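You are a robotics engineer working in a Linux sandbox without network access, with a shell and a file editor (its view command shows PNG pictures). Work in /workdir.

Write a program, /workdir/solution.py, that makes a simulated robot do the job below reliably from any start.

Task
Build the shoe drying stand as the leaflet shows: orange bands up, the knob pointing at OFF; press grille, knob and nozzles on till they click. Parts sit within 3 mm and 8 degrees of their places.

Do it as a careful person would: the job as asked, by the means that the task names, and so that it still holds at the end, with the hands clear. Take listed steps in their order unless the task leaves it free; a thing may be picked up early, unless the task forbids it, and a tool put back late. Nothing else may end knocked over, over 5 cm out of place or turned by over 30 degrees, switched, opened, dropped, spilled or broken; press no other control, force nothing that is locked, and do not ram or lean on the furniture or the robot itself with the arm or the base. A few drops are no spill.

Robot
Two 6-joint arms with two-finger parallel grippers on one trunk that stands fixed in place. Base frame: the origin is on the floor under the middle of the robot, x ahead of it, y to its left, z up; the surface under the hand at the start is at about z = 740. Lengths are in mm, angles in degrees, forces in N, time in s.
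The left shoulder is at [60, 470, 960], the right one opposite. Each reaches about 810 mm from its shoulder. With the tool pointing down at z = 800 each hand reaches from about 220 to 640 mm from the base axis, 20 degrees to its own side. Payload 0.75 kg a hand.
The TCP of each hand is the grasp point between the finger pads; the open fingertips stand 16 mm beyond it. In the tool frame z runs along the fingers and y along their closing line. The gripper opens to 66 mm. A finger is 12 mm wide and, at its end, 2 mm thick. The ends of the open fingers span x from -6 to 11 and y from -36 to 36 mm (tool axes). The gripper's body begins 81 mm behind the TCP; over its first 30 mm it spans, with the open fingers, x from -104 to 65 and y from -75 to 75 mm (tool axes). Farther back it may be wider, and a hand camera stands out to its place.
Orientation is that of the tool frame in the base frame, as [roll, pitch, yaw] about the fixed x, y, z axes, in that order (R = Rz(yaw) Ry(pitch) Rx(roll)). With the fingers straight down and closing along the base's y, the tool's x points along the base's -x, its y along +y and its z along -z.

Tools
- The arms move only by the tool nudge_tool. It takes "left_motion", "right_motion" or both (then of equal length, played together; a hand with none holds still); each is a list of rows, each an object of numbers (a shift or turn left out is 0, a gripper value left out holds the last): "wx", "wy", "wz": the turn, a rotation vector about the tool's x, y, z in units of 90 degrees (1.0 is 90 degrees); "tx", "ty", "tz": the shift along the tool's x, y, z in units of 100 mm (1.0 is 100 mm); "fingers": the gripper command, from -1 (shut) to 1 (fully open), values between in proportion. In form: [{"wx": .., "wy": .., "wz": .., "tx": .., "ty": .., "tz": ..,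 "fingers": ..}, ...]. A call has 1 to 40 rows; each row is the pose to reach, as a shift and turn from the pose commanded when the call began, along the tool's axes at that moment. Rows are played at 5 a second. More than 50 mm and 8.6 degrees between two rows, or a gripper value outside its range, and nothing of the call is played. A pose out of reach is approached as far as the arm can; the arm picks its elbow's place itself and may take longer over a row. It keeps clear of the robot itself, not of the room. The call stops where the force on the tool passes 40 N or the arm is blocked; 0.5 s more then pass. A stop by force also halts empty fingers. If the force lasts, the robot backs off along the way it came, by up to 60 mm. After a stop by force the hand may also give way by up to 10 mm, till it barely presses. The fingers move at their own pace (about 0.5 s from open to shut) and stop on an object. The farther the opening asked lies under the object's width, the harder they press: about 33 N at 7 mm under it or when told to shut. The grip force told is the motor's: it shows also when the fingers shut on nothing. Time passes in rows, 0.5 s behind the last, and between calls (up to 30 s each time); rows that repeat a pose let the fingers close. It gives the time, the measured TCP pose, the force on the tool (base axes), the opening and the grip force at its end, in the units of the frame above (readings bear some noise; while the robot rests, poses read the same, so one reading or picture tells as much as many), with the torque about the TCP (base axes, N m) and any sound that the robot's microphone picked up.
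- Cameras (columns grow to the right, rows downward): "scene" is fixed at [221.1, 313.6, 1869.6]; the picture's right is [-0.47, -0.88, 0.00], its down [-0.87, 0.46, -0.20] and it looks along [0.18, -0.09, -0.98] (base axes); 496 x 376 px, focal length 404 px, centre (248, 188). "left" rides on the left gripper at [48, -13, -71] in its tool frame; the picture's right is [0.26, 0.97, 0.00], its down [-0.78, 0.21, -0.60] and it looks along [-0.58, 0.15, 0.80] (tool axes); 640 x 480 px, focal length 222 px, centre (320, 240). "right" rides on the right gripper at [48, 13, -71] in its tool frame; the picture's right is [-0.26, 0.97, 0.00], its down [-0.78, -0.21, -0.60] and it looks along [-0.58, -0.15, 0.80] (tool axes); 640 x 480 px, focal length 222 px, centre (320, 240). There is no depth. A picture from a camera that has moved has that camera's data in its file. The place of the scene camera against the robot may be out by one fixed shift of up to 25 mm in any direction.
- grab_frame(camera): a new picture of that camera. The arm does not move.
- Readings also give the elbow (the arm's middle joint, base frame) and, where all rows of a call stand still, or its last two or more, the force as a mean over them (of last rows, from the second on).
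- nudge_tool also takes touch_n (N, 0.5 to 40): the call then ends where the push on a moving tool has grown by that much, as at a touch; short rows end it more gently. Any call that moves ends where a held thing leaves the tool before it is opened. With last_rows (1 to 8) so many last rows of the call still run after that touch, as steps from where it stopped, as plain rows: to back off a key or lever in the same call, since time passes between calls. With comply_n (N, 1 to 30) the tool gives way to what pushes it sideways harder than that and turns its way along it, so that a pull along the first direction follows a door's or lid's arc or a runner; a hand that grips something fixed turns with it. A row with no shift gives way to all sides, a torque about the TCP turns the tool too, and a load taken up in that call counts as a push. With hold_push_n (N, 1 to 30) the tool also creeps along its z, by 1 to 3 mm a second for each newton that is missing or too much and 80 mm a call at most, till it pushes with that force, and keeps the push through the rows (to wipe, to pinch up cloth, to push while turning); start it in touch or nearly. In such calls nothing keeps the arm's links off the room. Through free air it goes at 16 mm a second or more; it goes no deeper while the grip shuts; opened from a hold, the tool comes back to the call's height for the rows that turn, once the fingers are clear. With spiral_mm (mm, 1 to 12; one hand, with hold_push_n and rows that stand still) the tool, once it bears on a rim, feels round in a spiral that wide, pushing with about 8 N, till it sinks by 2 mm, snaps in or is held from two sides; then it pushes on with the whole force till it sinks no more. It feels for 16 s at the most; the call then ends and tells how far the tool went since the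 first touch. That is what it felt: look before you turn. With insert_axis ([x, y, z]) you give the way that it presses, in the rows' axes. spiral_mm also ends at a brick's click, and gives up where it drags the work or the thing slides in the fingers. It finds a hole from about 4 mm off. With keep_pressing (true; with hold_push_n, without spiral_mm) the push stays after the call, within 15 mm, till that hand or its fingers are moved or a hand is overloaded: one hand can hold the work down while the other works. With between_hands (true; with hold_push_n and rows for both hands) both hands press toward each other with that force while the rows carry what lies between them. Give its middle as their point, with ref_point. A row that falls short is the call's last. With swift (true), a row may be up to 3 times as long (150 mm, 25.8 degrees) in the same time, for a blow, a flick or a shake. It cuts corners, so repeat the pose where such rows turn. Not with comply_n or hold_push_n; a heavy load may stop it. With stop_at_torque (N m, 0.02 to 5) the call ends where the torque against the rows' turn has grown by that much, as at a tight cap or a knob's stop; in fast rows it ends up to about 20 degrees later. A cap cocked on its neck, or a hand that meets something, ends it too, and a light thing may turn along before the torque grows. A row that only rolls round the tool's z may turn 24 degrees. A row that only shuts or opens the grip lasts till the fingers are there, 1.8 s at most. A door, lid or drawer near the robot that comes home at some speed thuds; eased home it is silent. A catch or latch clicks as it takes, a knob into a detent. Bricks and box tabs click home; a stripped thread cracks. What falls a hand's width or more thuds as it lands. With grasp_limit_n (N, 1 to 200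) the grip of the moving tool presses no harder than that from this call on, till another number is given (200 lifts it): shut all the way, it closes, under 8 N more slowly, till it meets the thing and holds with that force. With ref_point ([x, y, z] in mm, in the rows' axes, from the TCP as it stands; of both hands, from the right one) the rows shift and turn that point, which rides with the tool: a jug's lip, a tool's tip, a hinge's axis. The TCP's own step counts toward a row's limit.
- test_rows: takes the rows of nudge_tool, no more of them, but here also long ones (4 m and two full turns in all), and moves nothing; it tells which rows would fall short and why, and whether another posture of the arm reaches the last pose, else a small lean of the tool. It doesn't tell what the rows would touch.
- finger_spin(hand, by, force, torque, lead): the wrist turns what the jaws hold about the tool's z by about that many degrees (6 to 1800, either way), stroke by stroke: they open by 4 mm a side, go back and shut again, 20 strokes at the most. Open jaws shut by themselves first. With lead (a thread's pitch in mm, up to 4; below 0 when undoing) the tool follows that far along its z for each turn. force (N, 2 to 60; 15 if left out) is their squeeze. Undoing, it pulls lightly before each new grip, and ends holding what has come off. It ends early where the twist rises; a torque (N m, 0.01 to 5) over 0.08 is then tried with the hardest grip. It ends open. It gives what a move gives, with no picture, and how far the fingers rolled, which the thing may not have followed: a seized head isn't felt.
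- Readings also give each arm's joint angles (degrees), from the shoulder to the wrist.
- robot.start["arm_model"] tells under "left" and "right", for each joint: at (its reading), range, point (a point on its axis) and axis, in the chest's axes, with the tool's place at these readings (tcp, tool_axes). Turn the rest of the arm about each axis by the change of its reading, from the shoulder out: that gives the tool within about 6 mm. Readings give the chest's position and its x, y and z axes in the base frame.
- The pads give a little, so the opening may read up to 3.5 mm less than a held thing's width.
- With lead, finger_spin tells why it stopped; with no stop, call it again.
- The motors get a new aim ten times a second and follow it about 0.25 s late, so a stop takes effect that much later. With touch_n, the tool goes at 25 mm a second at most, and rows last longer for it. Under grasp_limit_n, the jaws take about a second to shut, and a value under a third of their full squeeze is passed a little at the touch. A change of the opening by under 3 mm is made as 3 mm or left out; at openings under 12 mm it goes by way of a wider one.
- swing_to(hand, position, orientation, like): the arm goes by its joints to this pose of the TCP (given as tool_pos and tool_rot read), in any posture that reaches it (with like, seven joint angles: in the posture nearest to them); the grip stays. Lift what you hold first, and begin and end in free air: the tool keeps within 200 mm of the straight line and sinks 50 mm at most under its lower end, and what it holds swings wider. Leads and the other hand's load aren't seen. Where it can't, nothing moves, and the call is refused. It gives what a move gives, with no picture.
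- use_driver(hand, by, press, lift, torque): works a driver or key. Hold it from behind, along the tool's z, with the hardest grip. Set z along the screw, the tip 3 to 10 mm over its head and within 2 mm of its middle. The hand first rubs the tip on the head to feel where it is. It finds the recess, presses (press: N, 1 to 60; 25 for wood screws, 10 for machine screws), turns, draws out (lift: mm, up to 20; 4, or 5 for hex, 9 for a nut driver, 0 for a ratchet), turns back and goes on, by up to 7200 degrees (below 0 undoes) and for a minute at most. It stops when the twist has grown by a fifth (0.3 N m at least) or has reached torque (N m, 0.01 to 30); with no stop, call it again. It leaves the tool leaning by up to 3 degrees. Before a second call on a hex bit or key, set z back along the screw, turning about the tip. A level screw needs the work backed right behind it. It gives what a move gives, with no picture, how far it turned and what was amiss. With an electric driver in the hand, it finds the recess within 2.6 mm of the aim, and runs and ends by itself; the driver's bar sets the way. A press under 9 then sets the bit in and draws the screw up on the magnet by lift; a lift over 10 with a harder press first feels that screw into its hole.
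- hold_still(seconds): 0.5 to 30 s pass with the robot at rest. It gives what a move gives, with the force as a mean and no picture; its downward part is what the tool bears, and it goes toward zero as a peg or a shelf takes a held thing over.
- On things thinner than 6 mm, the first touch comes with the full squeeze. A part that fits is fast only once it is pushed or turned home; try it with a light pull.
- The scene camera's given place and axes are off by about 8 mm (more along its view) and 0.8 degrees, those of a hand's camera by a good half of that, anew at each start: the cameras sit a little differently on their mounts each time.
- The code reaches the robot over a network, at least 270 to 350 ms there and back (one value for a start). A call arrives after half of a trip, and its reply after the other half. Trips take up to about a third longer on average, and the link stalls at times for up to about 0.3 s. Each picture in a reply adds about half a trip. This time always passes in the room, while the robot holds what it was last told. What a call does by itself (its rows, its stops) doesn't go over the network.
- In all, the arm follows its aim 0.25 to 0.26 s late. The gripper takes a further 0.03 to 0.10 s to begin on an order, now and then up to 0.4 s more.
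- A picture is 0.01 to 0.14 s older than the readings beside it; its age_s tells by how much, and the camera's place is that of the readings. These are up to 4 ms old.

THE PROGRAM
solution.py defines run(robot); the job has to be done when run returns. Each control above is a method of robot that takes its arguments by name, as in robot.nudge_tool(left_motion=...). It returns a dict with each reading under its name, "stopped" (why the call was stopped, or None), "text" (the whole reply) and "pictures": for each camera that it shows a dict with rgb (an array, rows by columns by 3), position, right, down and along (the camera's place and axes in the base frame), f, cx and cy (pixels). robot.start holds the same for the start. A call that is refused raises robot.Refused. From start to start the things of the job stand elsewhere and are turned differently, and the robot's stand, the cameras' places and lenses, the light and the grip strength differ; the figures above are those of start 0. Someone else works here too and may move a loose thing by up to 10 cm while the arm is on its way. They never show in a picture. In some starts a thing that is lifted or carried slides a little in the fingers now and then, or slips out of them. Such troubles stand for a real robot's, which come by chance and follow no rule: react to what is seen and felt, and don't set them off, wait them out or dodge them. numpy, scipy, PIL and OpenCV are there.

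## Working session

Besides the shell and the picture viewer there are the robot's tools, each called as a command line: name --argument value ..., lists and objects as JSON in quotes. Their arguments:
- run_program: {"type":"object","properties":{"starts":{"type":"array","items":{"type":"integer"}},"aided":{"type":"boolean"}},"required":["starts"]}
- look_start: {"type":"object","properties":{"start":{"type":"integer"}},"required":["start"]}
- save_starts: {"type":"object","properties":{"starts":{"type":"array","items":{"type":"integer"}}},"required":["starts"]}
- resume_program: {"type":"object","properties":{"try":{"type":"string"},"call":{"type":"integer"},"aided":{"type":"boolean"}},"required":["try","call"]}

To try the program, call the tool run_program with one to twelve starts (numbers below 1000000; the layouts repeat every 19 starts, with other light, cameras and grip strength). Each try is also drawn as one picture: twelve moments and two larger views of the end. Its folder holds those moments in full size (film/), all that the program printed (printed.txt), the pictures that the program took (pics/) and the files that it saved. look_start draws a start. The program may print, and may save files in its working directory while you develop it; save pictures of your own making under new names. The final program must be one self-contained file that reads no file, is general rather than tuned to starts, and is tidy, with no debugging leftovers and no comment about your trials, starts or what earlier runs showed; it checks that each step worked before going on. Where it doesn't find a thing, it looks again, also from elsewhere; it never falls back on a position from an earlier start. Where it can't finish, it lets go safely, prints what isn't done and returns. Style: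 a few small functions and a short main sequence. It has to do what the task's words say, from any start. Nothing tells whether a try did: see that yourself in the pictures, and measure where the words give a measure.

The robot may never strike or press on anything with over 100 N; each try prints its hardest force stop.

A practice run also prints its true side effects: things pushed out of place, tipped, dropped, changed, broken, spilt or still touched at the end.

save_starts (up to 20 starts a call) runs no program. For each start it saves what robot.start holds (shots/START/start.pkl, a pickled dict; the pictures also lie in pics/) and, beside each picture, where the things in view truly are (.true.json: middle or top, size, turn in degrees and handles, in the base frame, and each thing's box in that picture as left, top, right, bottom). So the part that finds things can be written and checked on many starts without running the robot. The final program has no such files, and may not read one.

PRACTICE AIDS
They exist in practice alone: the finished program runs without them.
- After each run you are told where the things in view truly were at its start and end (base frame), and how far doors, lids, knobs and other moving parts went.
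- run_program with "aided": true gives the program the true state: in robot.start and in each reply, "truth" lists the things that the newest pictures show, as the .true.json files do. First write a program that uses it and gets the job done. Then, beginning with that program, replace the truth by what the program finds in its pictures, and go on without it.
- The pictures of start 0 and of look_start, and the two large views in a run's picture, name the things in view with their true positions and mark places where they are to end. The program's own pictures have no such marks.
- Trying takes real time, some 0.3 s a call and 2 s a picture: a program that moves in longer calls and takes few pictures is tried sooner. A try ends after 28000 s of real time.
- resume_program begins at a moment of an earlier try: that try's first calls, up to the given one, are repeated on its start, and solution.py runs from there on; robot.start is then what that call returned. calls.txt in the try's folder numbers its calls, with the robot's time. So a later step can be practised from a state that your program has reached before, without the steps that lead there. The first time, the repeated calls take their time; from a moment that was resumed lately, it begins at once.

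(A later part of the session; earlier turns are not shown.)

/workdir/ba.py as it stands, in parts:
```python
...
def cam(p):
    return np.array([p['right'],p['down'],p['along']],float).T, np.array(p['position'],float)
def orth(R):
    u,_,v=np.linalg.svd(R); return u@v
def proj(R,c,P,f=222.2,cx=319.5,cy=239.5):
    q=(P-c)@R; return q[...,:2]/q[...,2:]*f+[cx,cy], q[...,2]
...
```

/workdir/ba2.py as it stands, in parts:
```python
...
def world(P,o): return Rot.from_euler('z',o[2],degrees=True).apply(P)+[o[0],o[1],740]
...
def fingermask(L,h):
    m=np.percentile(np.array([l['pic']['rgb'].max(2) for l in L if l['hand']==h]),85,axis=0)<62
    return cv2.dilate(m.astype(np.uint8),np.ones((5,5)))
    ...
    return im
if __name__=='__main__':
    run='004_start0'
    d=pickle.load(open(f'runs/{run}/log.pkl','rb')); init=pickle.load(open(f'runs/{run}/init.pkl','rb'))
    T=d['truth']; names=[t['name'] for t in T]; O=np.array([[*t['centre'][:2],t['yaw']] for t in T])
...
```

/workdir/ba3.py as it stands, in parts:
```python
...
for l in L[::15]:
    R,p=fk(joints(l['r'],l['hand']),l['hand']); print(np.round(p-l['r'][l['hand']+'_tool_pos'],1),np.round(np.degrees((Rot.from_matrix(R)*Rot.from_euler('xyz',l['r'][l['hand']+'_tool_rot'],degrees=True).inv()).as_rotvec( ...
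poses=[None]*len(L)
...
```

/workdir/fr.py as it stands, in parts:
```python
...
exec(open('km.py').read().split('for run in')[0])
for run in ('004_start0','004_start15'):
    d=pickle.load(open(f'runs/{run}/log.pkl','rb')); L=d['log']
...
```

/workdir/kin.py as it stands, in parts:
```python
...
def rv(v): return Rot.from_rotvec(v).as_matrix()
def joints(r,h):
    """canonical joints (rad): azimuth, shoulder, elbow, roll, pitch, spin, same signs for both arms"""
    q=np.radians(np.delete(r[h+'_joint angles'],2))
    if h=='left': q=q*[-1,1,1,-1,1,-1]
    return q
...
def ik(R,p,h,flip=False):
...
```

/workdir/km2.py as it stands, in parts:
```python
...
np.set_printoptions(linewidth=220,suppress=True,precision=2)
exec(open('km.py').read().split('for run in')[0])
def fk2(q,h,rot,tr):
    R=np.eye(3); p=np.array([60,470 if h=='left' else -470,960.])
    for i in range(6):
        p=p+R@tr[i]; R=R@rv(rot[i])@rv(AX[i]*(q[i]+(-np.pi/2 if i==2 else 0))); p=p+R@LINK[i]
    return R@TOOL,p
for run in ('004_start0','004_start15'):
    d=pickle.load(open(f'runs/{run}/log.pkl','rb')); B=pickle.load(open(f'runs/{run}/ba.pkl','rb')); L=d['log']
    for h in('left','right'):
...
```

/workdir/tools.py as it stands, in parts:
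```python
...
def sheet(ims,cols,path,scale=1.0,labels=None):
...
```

```bash
cd /workdir; export OMP_NUM_THREADS=1
cat > ortho.py <<'EOF'
from ba2 import *
def load(run):
    d=pickle.load(open(f'runs/{run}/log.pkl','rb')); B=pickle.load(open(f'runs/{run}/ba.pkl','rb')); L=d['log']
    masks={h:fingermask(L,h) for h in('left','right')}
    return d,B,L,masks
def ortho(D,P,n=12):
    d,B,L,masks=D; ctr=P.reshape(-1,3).mean(0); sc=[]
    for i,l in enumerate(L):
        if B['frac'][i]<.7: continue
        U,z=proj(*B['poses'][i],P); U=U.astype(np.float32)
        m=cv2.remap(masks[l['hand']],U[...,0],U[...,1],cv2.INTER_NEAREST,borderValue=1)|(z<10)
        if m.mean()<.3:
            im=cv2.remap(l['pic']['rgb'],U[...,0],U[...,1],cv2.INTER_CUBIC).astype(float); im[m>0]=np.nan; sc.append((z.mean(),im))
    sc.sort(key=lambda a:a[0]); return np.nan_to_num(np.nanmedian([s[1] for s in sc[:n]],axis=0)).astype(np.uint8)
def grid(im,xs,ys,step=10):
    im=im.copy()
    for v in np.arange(np.ceil(xs.min()/step)*step,xs.max(),step):
        c=int(np.argmin(abs(xs-v))); im[::4,c]=(0,255,0); cv2.putText(im,'%d'%v,(c+1,im.shape[0]-4),0,.35,(0,255,0))
    for v in np.arange(np.ceil(ys.min()/step)*step,ys.max(),step):
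        c=int(np.argmin(abs(ys-v))); im[c,::4]=(0,255,0); cv2.putText(im,'%d'%v,(1,c-1),0,.35,(0,255,0))
    return im
if __name__=='__main__':
    D=load('004_start15'); d,B,L,masks=D
    out=[]
    for cx,cy,z in((88,-40,45.5),(88,-40,59),(-88,-40,54),(-44,32,76)):
        xs=np.arange(-40,40,.2)+cx; ys=np.arange(40,-40,-.2)+cy; X,Y=np.meshgrid(xs,ys)
        P=world(np.c_[X.ravel(),Y.ravel(),np.full(X.size,z)],B['O'][0]).reshape(*X.shape,3); out.append(grid(ortho(D,P),xs,ys))
    D=load('004_start0'); d,B,L,masks=D
    # vertical sections through things
    for c,yaw in(((481,612),152),((328,55),0),((297,418),0),((362,513),0)):
        if yaw: 
            xs=np.arange(-40,40,.2); ys=np.arange(40,-40,-.2); X,Y=np.meshgrid(xs,ys); P=world(np.c_[X.ravel(),Y.ravel(),np.full(X.size,20.5)],[*c,yaw])
        else:
            z={328:85,297:130,362:15}[c[0]]; xs=np.arange(-40,40,.2); ys=np.arange(40,-40,-.2); X,Y=np.meshgrid(xs,ys); P=world(np.c_[X.ravel(),Y.ravel(),np.full(X.size,z)],[*c,0])
        out.append(grid(ortho(D,P.reshape(*X.shape,3)),xs,ys))
    sheet(out,4,'v/a.png')
EOF
python3 ortho.py 2>/dev/null
```

```text
(no output)
```

View /workdir/v/a.png

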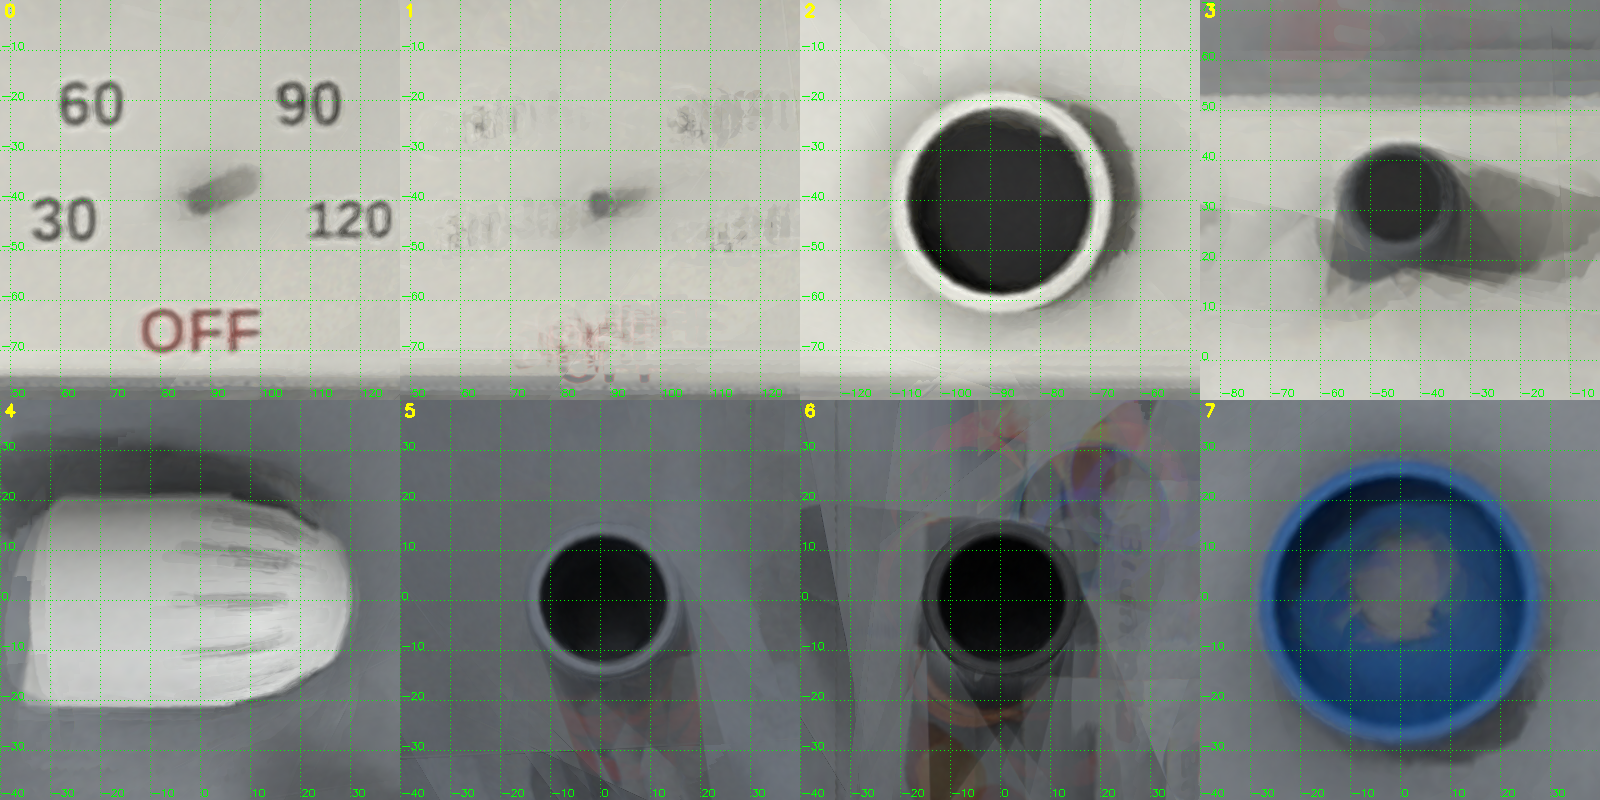

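```bash
cd /workdir
(cat kin.py; cat <<'EOF'
import pickle
def ori(az,tilt,roll=0): return rv([0,0,np.radians(az)])@rv([0,-np.radians(tilt),0])@np.diag([-1.,1,-1])@rv([0,0,np.radians(roll)])
def run(robot):
    log=[]
    def go(h,p,R): robot.swing_to(hand=h,position=list(map(float,p)),orientation=list(map(float,Rot.from_matrix(R).as_euler('xyz',degrees=True))))
    def snap(h):
        r=robot.hold_still(seconds=0.5); g=robot.grab_frame(camera=h); log.append(dict(hand=h,r=r,pic=g['pictures'][h]))
    go('right',[450,-120,1000],ori(40,0))
    go('left',[420,150,1010],ori(-90,35))
    for roll in (-140,-95,-50,-5,40,85,130):
        go('right',[450,-50,960],ori(45,0,roll)); snap('left')
    go('right',[450,-300,1000],ori(20,0))
    go('left',[450,620,1000],ori(20,0))
    for f in (1,.5,0,-.5,-.9):
        robot.nudge_tool(left_motion=[{'fingers':f}]*3); snap('left')
    pickle.dump(log,open('log.pkl','wb'))
EOF
) > solution.py
```

```text
(no output)
```

run_program --starts '[15]'

```text
start 15: the program ran to its end; ended at 52 s after 40 calls; force stops 0; side effects: none; picture: runs/006_start15/film.png
truly, at the start (base frame, mm): drying stand base middle [529.0, 210.0, 778.0], turned -94.0 degrees; drip cup middle [439.0, 693.0, 747.0], turned -113.0 degrees; short air tube middle [602.0, -144.0, 782.0], turned -128.0 degrees; cedar insert middle [517.0, 533.0, 755.0], turned -84.0 degrees; drip cup middle [515.0, -206.0, 747.0], turned 46.0 degrees; short air tube middle [314.0, 371.0, 782.0], turned 150.0 degrees; cedar insert middle [442.0, 545.0, 755.0], turned 61.0 degrees; drip cup middle [373.0, 509.0, 747.0], turned 156.0 degrees; long air tube middle [490.0, -63.0, 805.0], turned 150.0 degrees; cedar insert middle [354.0, -241.0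, 755.0], turned 7.0 degrees; drip cup middle [410.0, -15.0, 747.0], turned 15.0 degrees; long air tube middle [403.0, 376.0, 805.0], turned -163.0 degrees; cedar insert middle [317.0, 46.0, 755.0], turned -64.0 degrees; air filter middle [489.0, 471.0, 749.0], turned 156.0 degrees; air nozzle middle [746.0, 608.0, 761.0], turned -19.0 degrees; air nozzle middle [339.0, 676.0, 761.0], turned -62.0 degrees
truly, at the end (base frame, mm): drying stand base middle [529.0, 210.0, 778.0], turned -94.0 degrees; drip cup middle [439.0, 693.0, 747.0], turned -113.0 degrees; short air tube middle [602.0, -144.0, 782.0], turned -128.0 degrees; cedar insert middle [517.0, 533.0, 755.0], turned -84.0 degrees; drip cup middle [515.0, -206.0, 747.0], turned 46.0 degrees; short air tube middle [314.0, 371.0, 782.0], turned 150.0 degrees; cedar insert middle [442.0, 545.0, 755.0], turned 61.0 degrees; drip cup middle [373.0, 509.0, 747.0], turned 156.0 degrees; long air tube middle [490.0, -63.0, 805.0], turned 150.0 degrees; cedar insert middle [354.0, -241.0, 755.0], turned 7.0 degrees; drip cup middle [410.0, -15.0, 747.0], turned 15.0 degrees; long air tube middle [403.0, 376.0, 805.0], turned -163.0 degrees; cedar insert middle [317.0, 46.0, 755.0], turned -64.0 degrees; air filter middle [489.0, 471.0, 749.0], turned 156.0 degrees; air nozzle middle [746.0, 608.0, 761.0], turned -19.0 degrees; air nozzle middle [339.0, 676.0, 761.0], turned -62.0 degrees
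```

```bash
cd /workdir; export OMP_NUM_THREADS=1; cat > gripview.py <<'EOF'
from ba2 import *
from kin import *
src=open('km2.py').read(); exec(src[src.index('def fk2'):src.index('for run in')])
np.set_printoptions(linewidth=220,suppress=True,precision=3)
run='004_start15'
d=pickle.load(open(f'runs/{run}/log.pkl','rb')); B=pickle.load(open(f'runs/{run}/ba.pkl','rb')); L=d['log']
def tool(r,h): return Rot.from_euler('xyz',r[h+'_tool_rot'],degrees=True).as_matrix(),np.array(r[h+'_tool_pos'])
MT={}
for h in('left','right'):
    ms=[]
    for l in L:
        if l['hand']==h:
            R,p=tool(l['r'],h); Rc,c=cam(l['pic']); ms.append(np.c_[R.T@Rc,R.T@(c-p)])
    m=np.median(ms,axis=0); print(h,m); MT[h]=(orth(m[:,:3]),m[:,3])
def truetool(x,R,p,h):
    q=ik(R,p,h); rot=np.zeros((6,3)); tr=np.zeros((6,3)); rot[0,:2]=np.radians(x[12:14]); tr[0]=x[14:17]
    return fk2(q+np.radians(x[:6]),h,rot,tr)
def truecam(x,pic,h):
    Rc,c=cam(pic); R=orth(Rc)@MT[h][0].T; p=c-R@MT[h][1]; R,p=truetool(x,R,p,h)
    return R@rv(np.radians(x[9:12]))@MT[h][0],p+R@(MT[h][1]+x[6:9])
X={}
for h in('left','right'):
    I=[i for i,l in enumerate(L) if l['hand']==h and B['frac'][i]>.7 and B['n'][i]>150 and l['r'][h+'_joint angles'][5]>10]
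    def err(x):
        o=[]
        for i in I:
            R,c=truecam(x,L[i]['pic'],h); o.append(np.r_[np.degrees(Rot.from_matrix(B['poses'][i][0]@R.T).as_rotvec()),B['poses'][i][1]-c])
        return np.array(o)
    s=least_squares(lambda x:np.r_[(err(x)/[.1,.1,.1,.5,.5,.5]).ravel(),x/np.r_[[5]*6,[5]*3,[.4]*3,.5,.5,5,5,2]],np.zeros(17)); X[h]=s.x; print(h,s.x,err(s.x).std(0))
pickle.dump((X,MT),open('cal15.pkl','wb'))
G=pickle.load(open('runs/006_start15/log.pkl','rb'))
out=[]
for g in G[:7]:
    Rc,c=truecam(X['left'],g['pic'],'left'); R,p=truetool(X['right'],*tool(g['r'],'right'),'right')
    v=R.T@(c-p); print(v)
    ax=0 if abs(v[1])>abs(v[0]) else 1
    xs=np.arange(-130,130,.65); ys=np.arange(-230,40,.65); A,Z=np.meshgrid(xs,ys); P=np.zeros((*A.shape,3)); P[...,ax]=A; P[...,2]=Z
    U=proj(Rc,c,P@R.T+p)[0].astype(np.float32); im=cv2.remap(g['pic']['rgb'],U[...,0],U[...,1],cv2.INTER_CUBIC)
    from ortho import grid
    out.append(grid((np.clip(im/255*1.4,0,1)**.6*255).astype(np.uint8),xs,ys,30))
sheet(out+[cv2.resize(G[0]['pic']['rgb'],(400,300))],4,'v/a.png')
EOF
python3 gripview.py
```

```text
left [[  0.254  -0.776  -0.577  48.1  ]
 [  0.967   0.205   0.151 -12.517]
 [  0.001  -0.597   0.803 -71.251]]
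right [[ -0.257  -0.776  -0.576  47.788]
 [  0.966  -0.206  -0.154  12.965]
 [  0.001  -0.596   0.803 -70.953]]Traceback (most recent call last):
  File "/workdir/gripview.py", line 29, in <module>
    s=least_squares(lambda x:np.r_[(err(x)/[.1,.1,.1,.5,.5,.5]).ravel(),x/np.r_[[5]*6,[5]*3,[.4]*3,.5,.5,5,5,2]],np.zeros(17)); X[h]=s.x; print(h,s.x,err(s.x).std(0))
    return func(*args, **kwargs)
    vector_fun = VectorFunction(
        fun_wrapped,
    ...<6 lines>...
        workers=workers
    )
    self._update_fun()
    ~~~~~~~~~~~~~~~~^^
    self.f = self.fun_wrapped(xp_copy(self.x))
             ~~~~~~~~~~~~~~~~^^^^^^^^^^^^^^^^^
    return np.atleast_1d(self.fun(x))
                         ~~~~~~~~^^^
    return self.f(x, *self.args, **self.kwargs)
           ~~~~~~^^^^^^^^^^^^^^^^^^^^^^^^^^^^^^
  File "/workdir/gripview.py", line 29, in <lambda>
    s=least_squares(lambda x:np.r_[(err(x)/[.1,.1,.1,.5,.5,.5]).ravel(),x/np.r_[[5]*6,[5]*3,[.4]*3,.5,.5,5,5,2]],np.zeros(17)); X[h]=s.x; print(h,s.x,err(s.x).std(0))
                                    ~~~^^^
  File "/workdir/gripview.py", line 27, in err
    R,c=truecam(x,L[i]['pic'],h); o.append(np.r_[np.degrees(Rot.from_matrix(B['poses'][i][0]@R.T).as_rotvec()),B['poses'][i][1]-c])
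        ~~~~~~~^^^^^^^^^^^^^^^^^
  File "/workdir/gripview.py", line 19, in truecam
    Rc,c=cam(pic); R=orth(Rc)@MT[h][0].T; p=c-R@MT[h][1]; R,p=truetool(x,R,p,h)
                                                              ~~~~~~~~^^^^^^^^^
  File "/workdir/gripview.py", line 17, in truetool
    return fk2(q+np.radians(x[:6]),h,rot,tr)
           ^^^
NameError: name 'fk2' is not defined. Did you mean: 'fk'?
```

View /workdir/v/a.png

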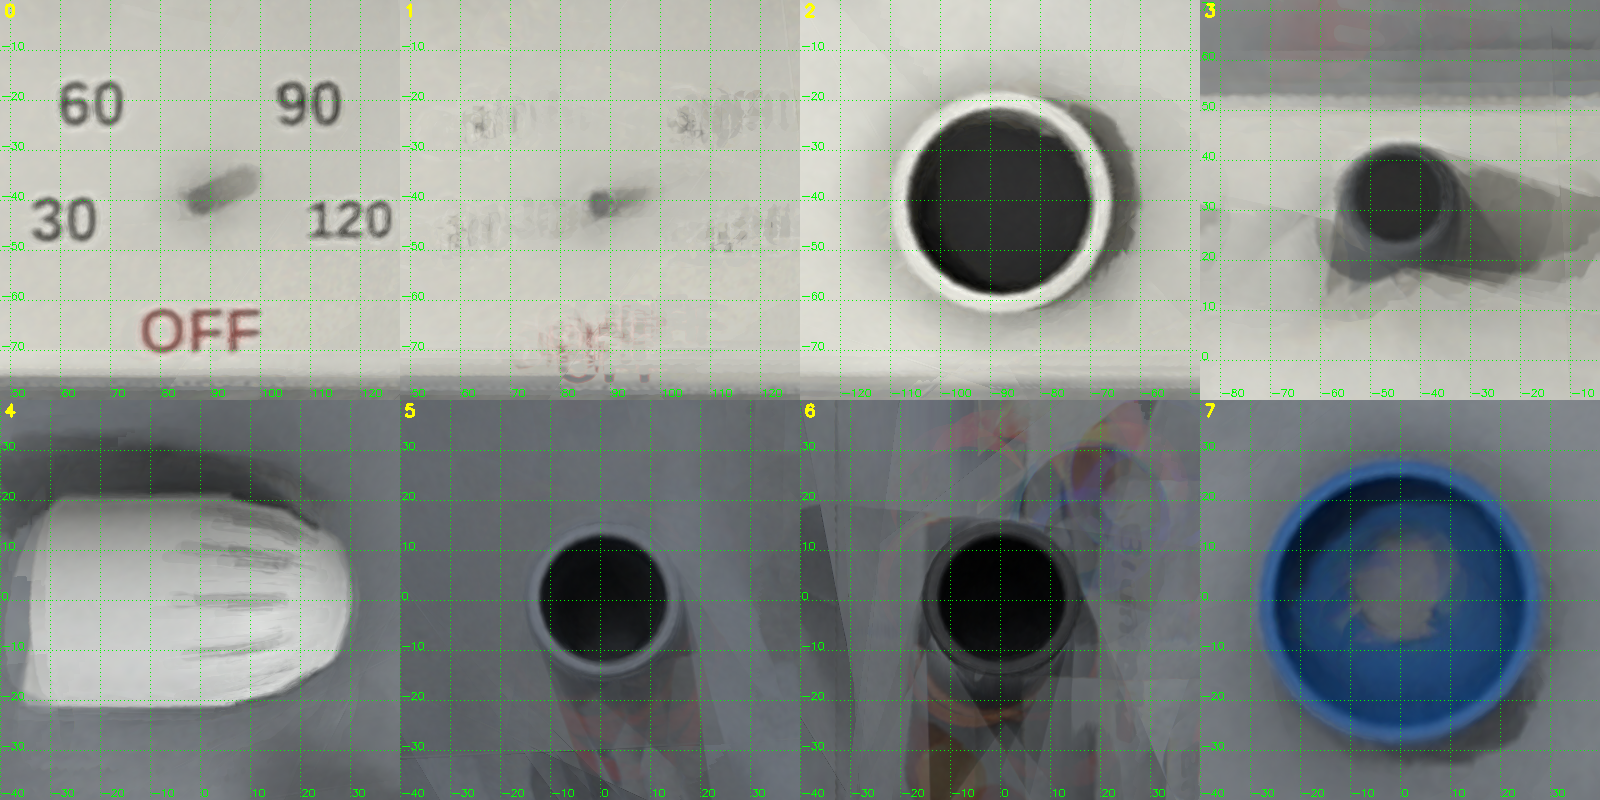

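```bash
cd /workdir; export OMP_NUM_THREADS=1; sed -i "s/src.index('for run in')/src.index('\\\\nfor run in')/" gripview.py; python3 gripview.py 2>&1 | tail -14 && cp v/a.png v/b.png
```

```text
 [  0.967   0.205   0.151 -12.517]
 [  0.001  -0.597   0.803 -71.251]]
right [[ -0.257  -0.776  -0.576  47.788]
 [  0.966  -0.206  -0.154  12.965]
 [  0.001  -0.596   0.803 -70.953]]
left [-0.27   0.037 -0.343  0.972  0.257 -5.701 -7.195  6.139  5.31  -0.015  0.488 -0.059  0.063  0.057 -1.086 -1.056 -0.536] [0.053 0.084 0.031 0.335 0.296 0.272]
right [-0.634 -0.31  -0.1    2.204 -2.756  2.856 -0.192  2.101  0.124  0.124  0.183  0.007 -0.081  0.151 -9.164 -2.772 -0.068] [0.11  0.109 0.055 0.326 0.325 0.838]
[ -29.105 -272.532  -70.152]
[-213.59  -171.051  -84.692]
[-272.447   28.885  -87.4  ]
[-172.068  212.669  -69.432]
[ 29.203 272.173 -78.614]
[212.109 172.715 -68.793]
[271.719 -28.475 -73.706]
```

View /workdir/v/b.png

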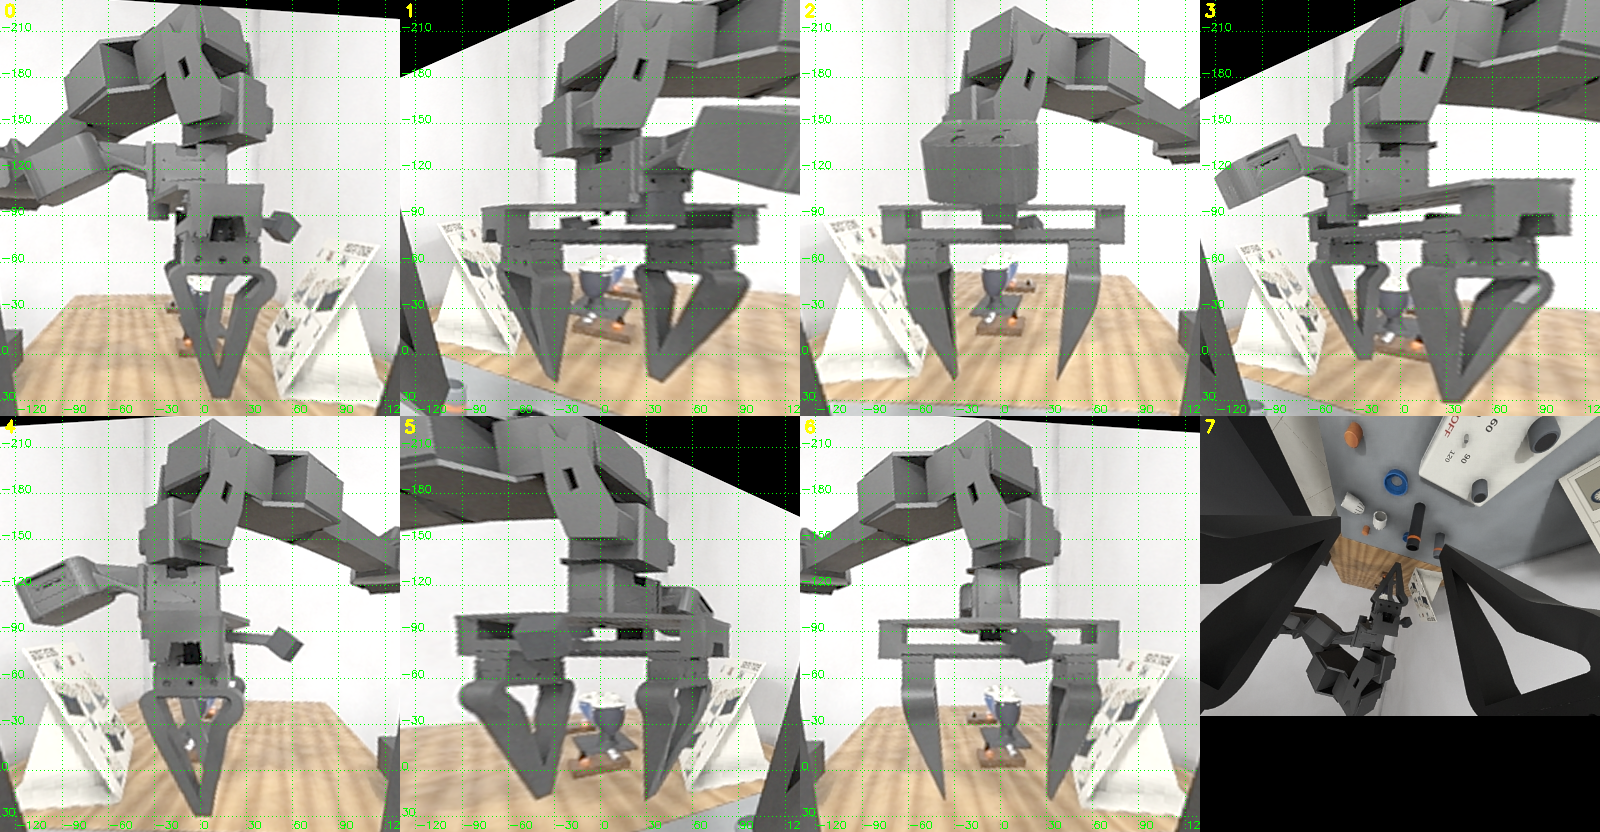

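```bash
cd /workdir; export OMP_NUM_THREADS=1
cat > fv.py <<'EOF'
from ba2 import *
from kin import *
X,MT=pickle.load(open('cal15.pkl','rb')); x=X['left']
Rc=rv(np.radians(x[9:12]))@MT['left'][0]; c=MT['left'][1]+x[6:9]
G=pickle.load(open('runs/006_start15/log.pkl','rb'))[7:]
out=[]
for g in G[::2]+[G[1]]:
    gap=g['r']['left_finger_gap']; print(gap,g['r']['left_finger_force'])
    im=cv2.resize((np.clip(g['pic']['rgb']/255*1.6,0,1)**.6*255).astype(np.uint8),None,fx=1.25,fy=1.25)
    for s in(-1,1):
        for z,w,t in((16,6,2),(0,11.5,8),(-20,18.5,15),(-45,27,22)):
            P=np.array([(w,s*gap/2,z),(w,s*(gap/2+t),z),(-w,s*(gap/2+t),z),(-w,s*gap/2,z)])
            U=proj(Rc,c,P)[0]; cv2.polylines(im,[np.int32(((U+.5)*1.25-.5)*16)],True,(0,255,0),1,cv2.LINE_AA,4)
    out.append(im[130:])
sheet(out,2,'v/b.png')
EOF
python3 fv.py
```

```text
66.0 0.2
33.0 0.1
4.0 0.0
50.2 0.1
```

View /workdir/v/b.png

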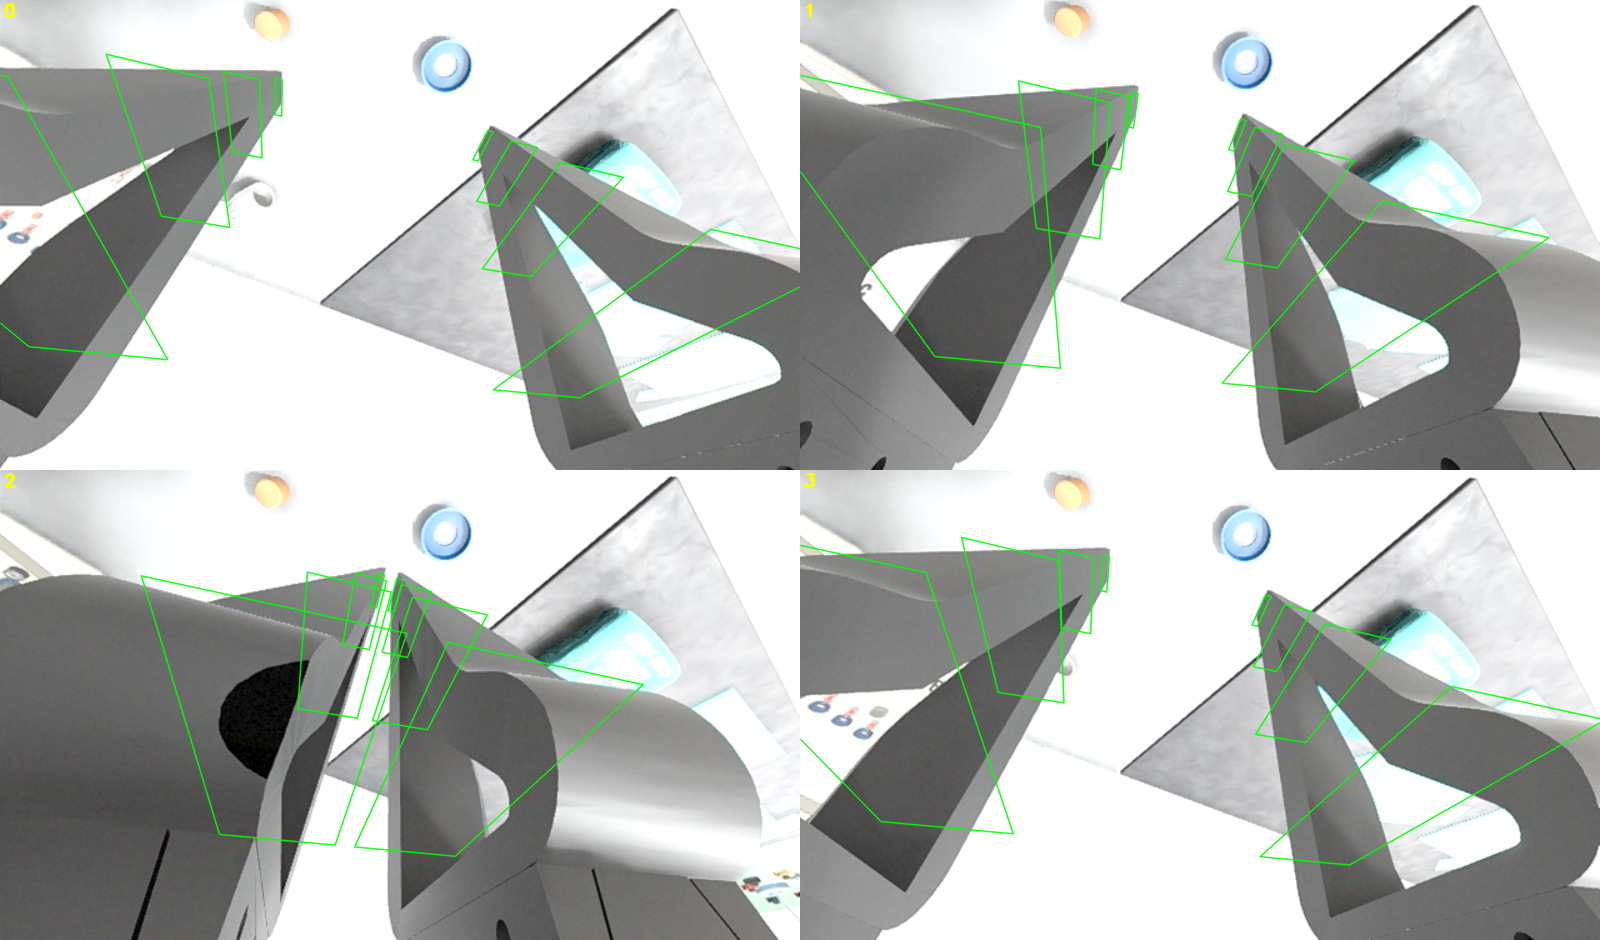

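```bash
cd /workdir; mkdir -p src; cat > src/a_arm.py <<'EOF'
"""Builds the shoe drying stand.

The arms first look the table over and calibrate themselves on what they see. Then each part is
picked, measured in the hand, led onto its seat, pressed home and checked in a new picture.
Lengths are in mm; poses are 4 x 4 matrices in the robot's base frame.
"""
import math
from dataclasses import dataclass, field

import cv2
import numpy as np
from scipy import ndimage
from scipy.spatial.transform import Rotation

TABLE = 740.0
UP = np.array([0.0, 0.0, 1.0])


class Trouble(Exception):
    """A step did not work out."""


# ---------------------------------------------------------------- poses

def pose(place=(0, 0, 0), turn=(0, 0, 0)):
    """The pose at a place, turned by a rotation vector in degrees."""
    matrix = np.eye(4)
    matrix[:3, :3] = cv2.Rodrigues(np.radians(np.array(turn, float)))[0]
    matrix[:3, 3] = place
    return matrix


def spin(degrees):
    return pose(turn=(0, 0, degrees))


def inverse(matrix):
    return np.linalg.inv(matrix)


def carry(matrix, points):
    return points @ matrix[:3, :3].T + matrix[:3, 3]


def turn_of(matrix):
    return Rotation.from_matrix(matrix[:3, :3]).as_rotvec(degrees=True)


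def shifted(matrix, shift):
    return pose(shift) @ matrix


def nudged(matrix, step):
    """The pose turned about its own origin by step[:3] and shifted by step[3:], in base axes."""
    return pose(matrix[:3, 3] + step[3:], step[:3]) @ shifted(matrix, -matrix[:3, 3])


def twists(axes, origin):
    """The motions of turns about the axes through origin (per degree) and of shifts along them."""
    turns = np.radians(np.c_[axes.T, np.cross(origin, axes.T)])
    return np.r_[turns, np.c_[np.zeros((3, 3)), axes.T]]


def angle(first, second):
    return math.degrees(math.atan2(np.linalg.norm(np.cross(first, second)), first @ second))


def pointing(heading, lean, roll=0):
    """A tool that points down, but for a lean toward the heading."""
    return spin(heading) @ pose(turn=(0, 180 - lean, 0)) @ spin(roll)


# ---------------------------------------------------------------- arm model

JOINT_AXES = np.eye(3)[[2, 1, 1, 0, 1, 0]]
LINKS = np.array([[0, 0, 0], [60, 0, 300], [0, 0, 0], [300, 0, 0], [0, 0, 0], [200, 0, 0]], float)
UPPER_ARM, FOREARM, HAND = math.hypot(60, 300), 300.0, 200.0
ELBOW_ZERO = np.array([0, 0, -90, 0, 0, 0])
FLANGE = pose(turn=(0, 90, 0))


def chain(shoulder, joints):
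    """The frame of each joint, and last the tool's pose."""
    frames = [shoulder]
    for axis, link, degrees in zip(JOINT_AXES, LINKS, joints + ELBOW_ZERO):
        frames.append(frames[-1] @ pose(turn=axis * degrees) @ pose(link))
    return frames[:-1] + [frames[-1] @ FLANGE]


def solve_joints(shoulder, tool):
    """The joint angles that put the tool there with the elbow up, or None."""
    local = inverse(shoulder) @ tool
    x, y, z = local[:3, 3] - HAND * local[:3, 2]
    span = math.hypot(x, y, z)
    if not 100 < span < UPPER_ARM + FOREARM:
        return None
    rise, heading = math.asin(z / span), math.atan2(y, x)
    upper = rise + math.acos((UPPER_ARM ** 2 + span ** 2 - FOREARM ** 2) / (2 * UPPER_ARM * span))
    fore = math.acos((FOREARM ** 2 + span ** 2 - UPPER_ARM ** 2) / (2 * FOREARM * span)) - rise
    forearm = spin(math.degrees(heading)) @ pose(turn=(0, math.degrees(fore), 0))
    wrist = forearm[:3, :3].T @ local[:3, :3] @ FLANGE[:3, :3].T
    lift = math.pi / 2 - upper - math.atan2(60, 300)
    return np.degrees([heading, lift, fore + math.pi / 2 - lift, math.atan2(wrist[1, 0], -wrist[2, 0]),
                       math.acos(min(1, wrist[0, 0])), math.atan2(wrist[0, 1], wrist[0, 2])])


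def tool_reading(reply, side):
    turn = Rotation.from_euler("xyz", reply[side + "_tool_rot"], degrees=True)
    return pose(reply[side + "_tool_pos"], turn.as_rotvec(degrees=True))


def camera_reading(picture):
    axes = np.array([picture["right"], picture["down"], picture["along"]], float).T
    return pose(picture["position"], Rotation.from_matrix(axes).as_rotvec(degrees=True))


class Fitted:
    """Something whose figures are fitted to pictures; error holds how far they are off their prior."""

    def correct(self, step):
        self.error = self.error + step


class SceneCamera(Fitted):
    spread = np.array([1, 1, 1, 20, 20, 20.0])

    def __init__(self):
        self.error = np.zeros(6)

    def camera(self, reading):
        return nudged(reading, self.error)

    def motions(self, reading):
        return twists(np.eye(3), self.camera(reading)[:3, 3])


class ArmModel(Fitted):
    """Where an arm truly is: offsets of its joints, of its mount and of its camera are fitted."""
    spread = np.array([1, 1, 1, 4, 4, 4, 0.4, 0.4, 0.1, 5, 5, 1, 0.4, 0.4, 0.4, 5, 5, 5])

    def __init__(self, start, side):
        self.side = side
        self.error = np.zeros(18)
        self.shoulder = pose(np.add(start["chest position"], start["arm_model"][side]["point"][1]))
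        self.bracket = inverse(tool_reading(start, side)) @ camera_reading(start["pictures"][side])

    @property
    def mount(self):
        return nudged(self.shoulder, self.error[6:12])

    @property
    def lens(self):
        """The camera's true pose in the tool frame."""
        return nudged(self.bracket, self.error[12:])

    def frames(self, joints):
        return chain(self.mount, joints + self.error[:6])

    def joints_for(self, tool):
        """The joint readings at which the tool truly has this pose, or None."""
        joints = solve_joints(self.mount, tool)
        return None if joints is None else joints - self.error[:6]

    def frames_at(self, reading):
        return self.frames(solve_joints(self.shoulder, reading @ inverse(self.bracket)))

    def camera(self, reading):
        return self.frames_at(reading)[-1] @ self.lens

    def motions(self, reading):
        *frames, tool = self.frames_at(reading)
        axes = np.array([frame[:3, :3] @ axis for frame, axis in zip(frames, JOINT_AXES)])
        joints = np.radians(np.c_[axes, np.cross([frame[:3, 3] for frame in frames], axes)])
        return np.r_[joints, twists(np.eye(3), self.mount[:3, 3]), twists(tool[:3, :3], (tool @ self.lens)[:3, 3])]
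EOF
cat > survey_test.py <<'EOF'

SURVEY = {"left": ((330, 700, 990, 20, 0, 0), (520, 640, 980, 10, 15, -75), (400, 480, 970, 0, -10, 60), (540, 400, 980, -10, 10, -140),
                   (300, 330, 990, -60, 15, -20), (440, 230, 950, 10, 20, 10), (540, 130, 970, -35, 30, 140), (380, 60, 990, -50, 0, -50), (480, 300, 950, -70, 20, 30)),
          "right": ((300, -290, 990, 20, 0, 0), (520, -230, 980, 25, 15, 70), (400, -90, 970, 45, -10, -70), (540, -60, 980, 40, 20, -140),
                    (290, 30, 990, 65, 15, 70), (450, 90, 970, 55, 35, 10), (500, 20, 950, 20, 25, -30), (380, 20, 970, 80, 20, 150), (450, -150, 950, 70, 20, 30))}
PARK = {"left": (130, 800, 1080, 78, 0), "right": (300, -560, 1080, -20, 0)}
import pickle
def run(robot):
    log=[]
    def go(h,T):
        robot.swing_to(hand=h,position=list(map(float,T[:3,3])),orientation=list(map(float,Rotation.from_matrix(T[:3,:3]).as_euler('xyz',degrees=True))))
    def park(h): go(h,shifted(pointing(*PARK[h][3:]),PARK[h][:3]))
    def snap(h):
        r=robot.hold_still(seconds=0.5); g=robot.grab_frame(camera=h); log.append(dict(hand=h,r=r,pic=g['pictures'][h]))
    park('right'); park('left'); snap('scene')
    for h in('left','right'):
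        for s in SURVEY[h]:
            go(h,shifted(pointing(*s[3:]),s[:3])); snap(h)
        park(h)
    pickle.dump(dict(log=log,start=robot.start),open('log.pkl','wb'))
EOF
cat src/a_arm.py survey_test.py > solution.py; python3 - <<'EOF'
from solution import *
np.set_printoptions(linewidth=220,suppress=True,precision=1)
s=pickle.load(open('shots/0/start.pkl','rb'))
for h in('left','right'):
    a=ArmModel(s,h); q=solve_joints(a.shoulder,tool_reading(s,h)); print(q,s[h+'_joint angles'],np.abs(chain(a.shoulder,q)[-1]-tool_reading(s,h)).max())
    for v in SURVEY[h]+(PARK[h],): print(v,solve_joints(a.shoulder,shifted(pointing(*v[3:]),v[:3])))
print(pointing(0,30))
for i in range(19):
    s=pickle.load(open(f'shots/{i}/start.pkl','rb')); a=ArmModel(s,'left'); print(a.shoulder[:3,3],a.bracket[:3,3],end=' ')
EOF
```

```text
[-39.4   2.2  92.1  -0.1  86.6 -39.4] [39.4, 2.3, 0.0, 91.9, 0.1, 86.6, 39.3] 1.1368683772161603e-13
(330, 700, 990, 20, 0, 0) [ 40.5   0.6 102.8  -0.   76.6  20.5]
(520, 640, 980, 10, 15, -75) [ 21.5  17.   83.8  -3.3  64.5 -62.5]
(400, 480, 970, 0, -10, 60) [  1.6   5.3 101.4   0.3  83.3  61.5]
(540, 400, 980, -10, 10, -140) [  -8.1   18.9   80.2   -0.3   70.9 -138.1]
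(300, 330, 990, -60, 15, -20) [-23.9 -21.8 126.8  -9.8  63.1  19.6]
(440, 230, 950, 10, 20, 10) [-38.8  11.7  98.5  17.8  57.6 -46.8]
(540, 130, 970, -35, 30, 140) [-35.4  27.8  72.6   0.2  49.6 139.5]
(380, 60, 990, -50, 0, -50) [-52.   34.8  51.8  -0.   93.4 -52. ]
(480, 300, 950, -70, 20, 30) [-14.9  13.3  96.2 -18.9  60.1  93.1]
(130, 800, 1080, 78, 0) [78.  -4.2 91.1 -0.  93.1  0. ]
[54.4 28.5 54.9 -0.1 97.5 54.1] [54.4, 28.5, 0.0, 55.0, 0.0, 97.4, 54.0] 2.842170943040401e-14
(300, -290, 990, 20, 0, 0) [ 36.9  -9.5 114.1  -0.   75.3  16.9]
(520, -230, 980, 25, 15, 70) [27.9 22.5 75.4 -0.8 67.1 73.1]
(400, -90, 970, 45, -10, -70) [ 48.   42.1  43.2   0.5 104.7 -66.9]
(540, -60, 980, 40, 20, -140) [  40.6   50.6   27.2   -0.2   82.2 -139.4]
(290, 30, 990, 65, 15, 70) [65.3 29.2 62.5 -0.1 73.2 70.4]
(450, 90, 970, 55, 35, 10) [55.2 50.3 34.2 -0.1 60.4 10.2]
(500, 20, 950, 20, 25, -30) None
(380, 20, 970, 80, 20, 150) [ 53.9  35.6  56.5   9.2  70.  122.1]
(450, -150, 950, 70, 20, 30) [ 34.9  20.   86.2  13.4  58.  -10.6]
(300, -560, 1080, -20, 0) [-20.5 -19.4 106.2   0.   93.3  -0.5]
[[-0.9  0.   0.5  0. ]
 [ 0.   1.   0.   0. ]
 [-0.5  0.  -0.9  0. ]
 [ 0.   0.   0.   1. ]]
[ 60.  469.8 960.1] [ 48.  -13.1 -71.1] [ 59.9 470.  959.8] [ 47.7 -13.5 -71.2] [ 60.1 470.1 959.9] [ 47.7 -12.9 -71. ] [ 60.  469.9 959.8] [ 48.2 -13.  -71.2] [ 60.  469.9 960. ] [ 48.2 -12.9 -71.2] [ 60.  469.9 960.1] [ 48.  -12.8 -71.3] [ 60.1 470.  960. ] [ 47.9 -13.1 -71.3] [ 60.  469.9 959.9] [ 48.  -12.9 -71.1] [ 59.9 470.1 959.9] [ 47.8 -12.7 -71.5] [ 60.1 470.  960.2] [ 48.6 -12.9 -71.2] [ 60. 470. 960.] [ 47.9 -13.  -71.1] [ 59.9 470.  960.1] [ 47.6 -12.9 -71.3] [ 59.8 470.  960. ] [ 47.7 -12.8 -71.8] [ 59.8 470.1 960. ] [ 48.3 -12.8 -71.2] [ 60.  470.  959.9] [ 48.  -12.4 -71.2] [ 59.9 470.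  960. ] [ 48.2 -12.5 -71.1] [ 59.9 470.1 960. ] [ 48.3 -13.  -71. ] [ 59.9 470.1 959.9] [ 48.3 -12.9 -71.5] [ 59.9 470.1 960. ] [ 47.6 -12.4 -71.2] 
```

```bash
cd /workdir; sed -i 's/(500, 20, 950, 20, 25, -30)/(490, -20, 950, 20, 30, -30)/; s/(540, -60, 980, 40, 20, -140)/(530, -70, 980, 40, 25, -140)/; s/(450, 90, 970, 55, 35, 10)/(440, 80, 970, 55, 35, 10)/' survey_test.py; cat src/a_arm.py survey_test.py > solution.py
```

```text
(no output)
```

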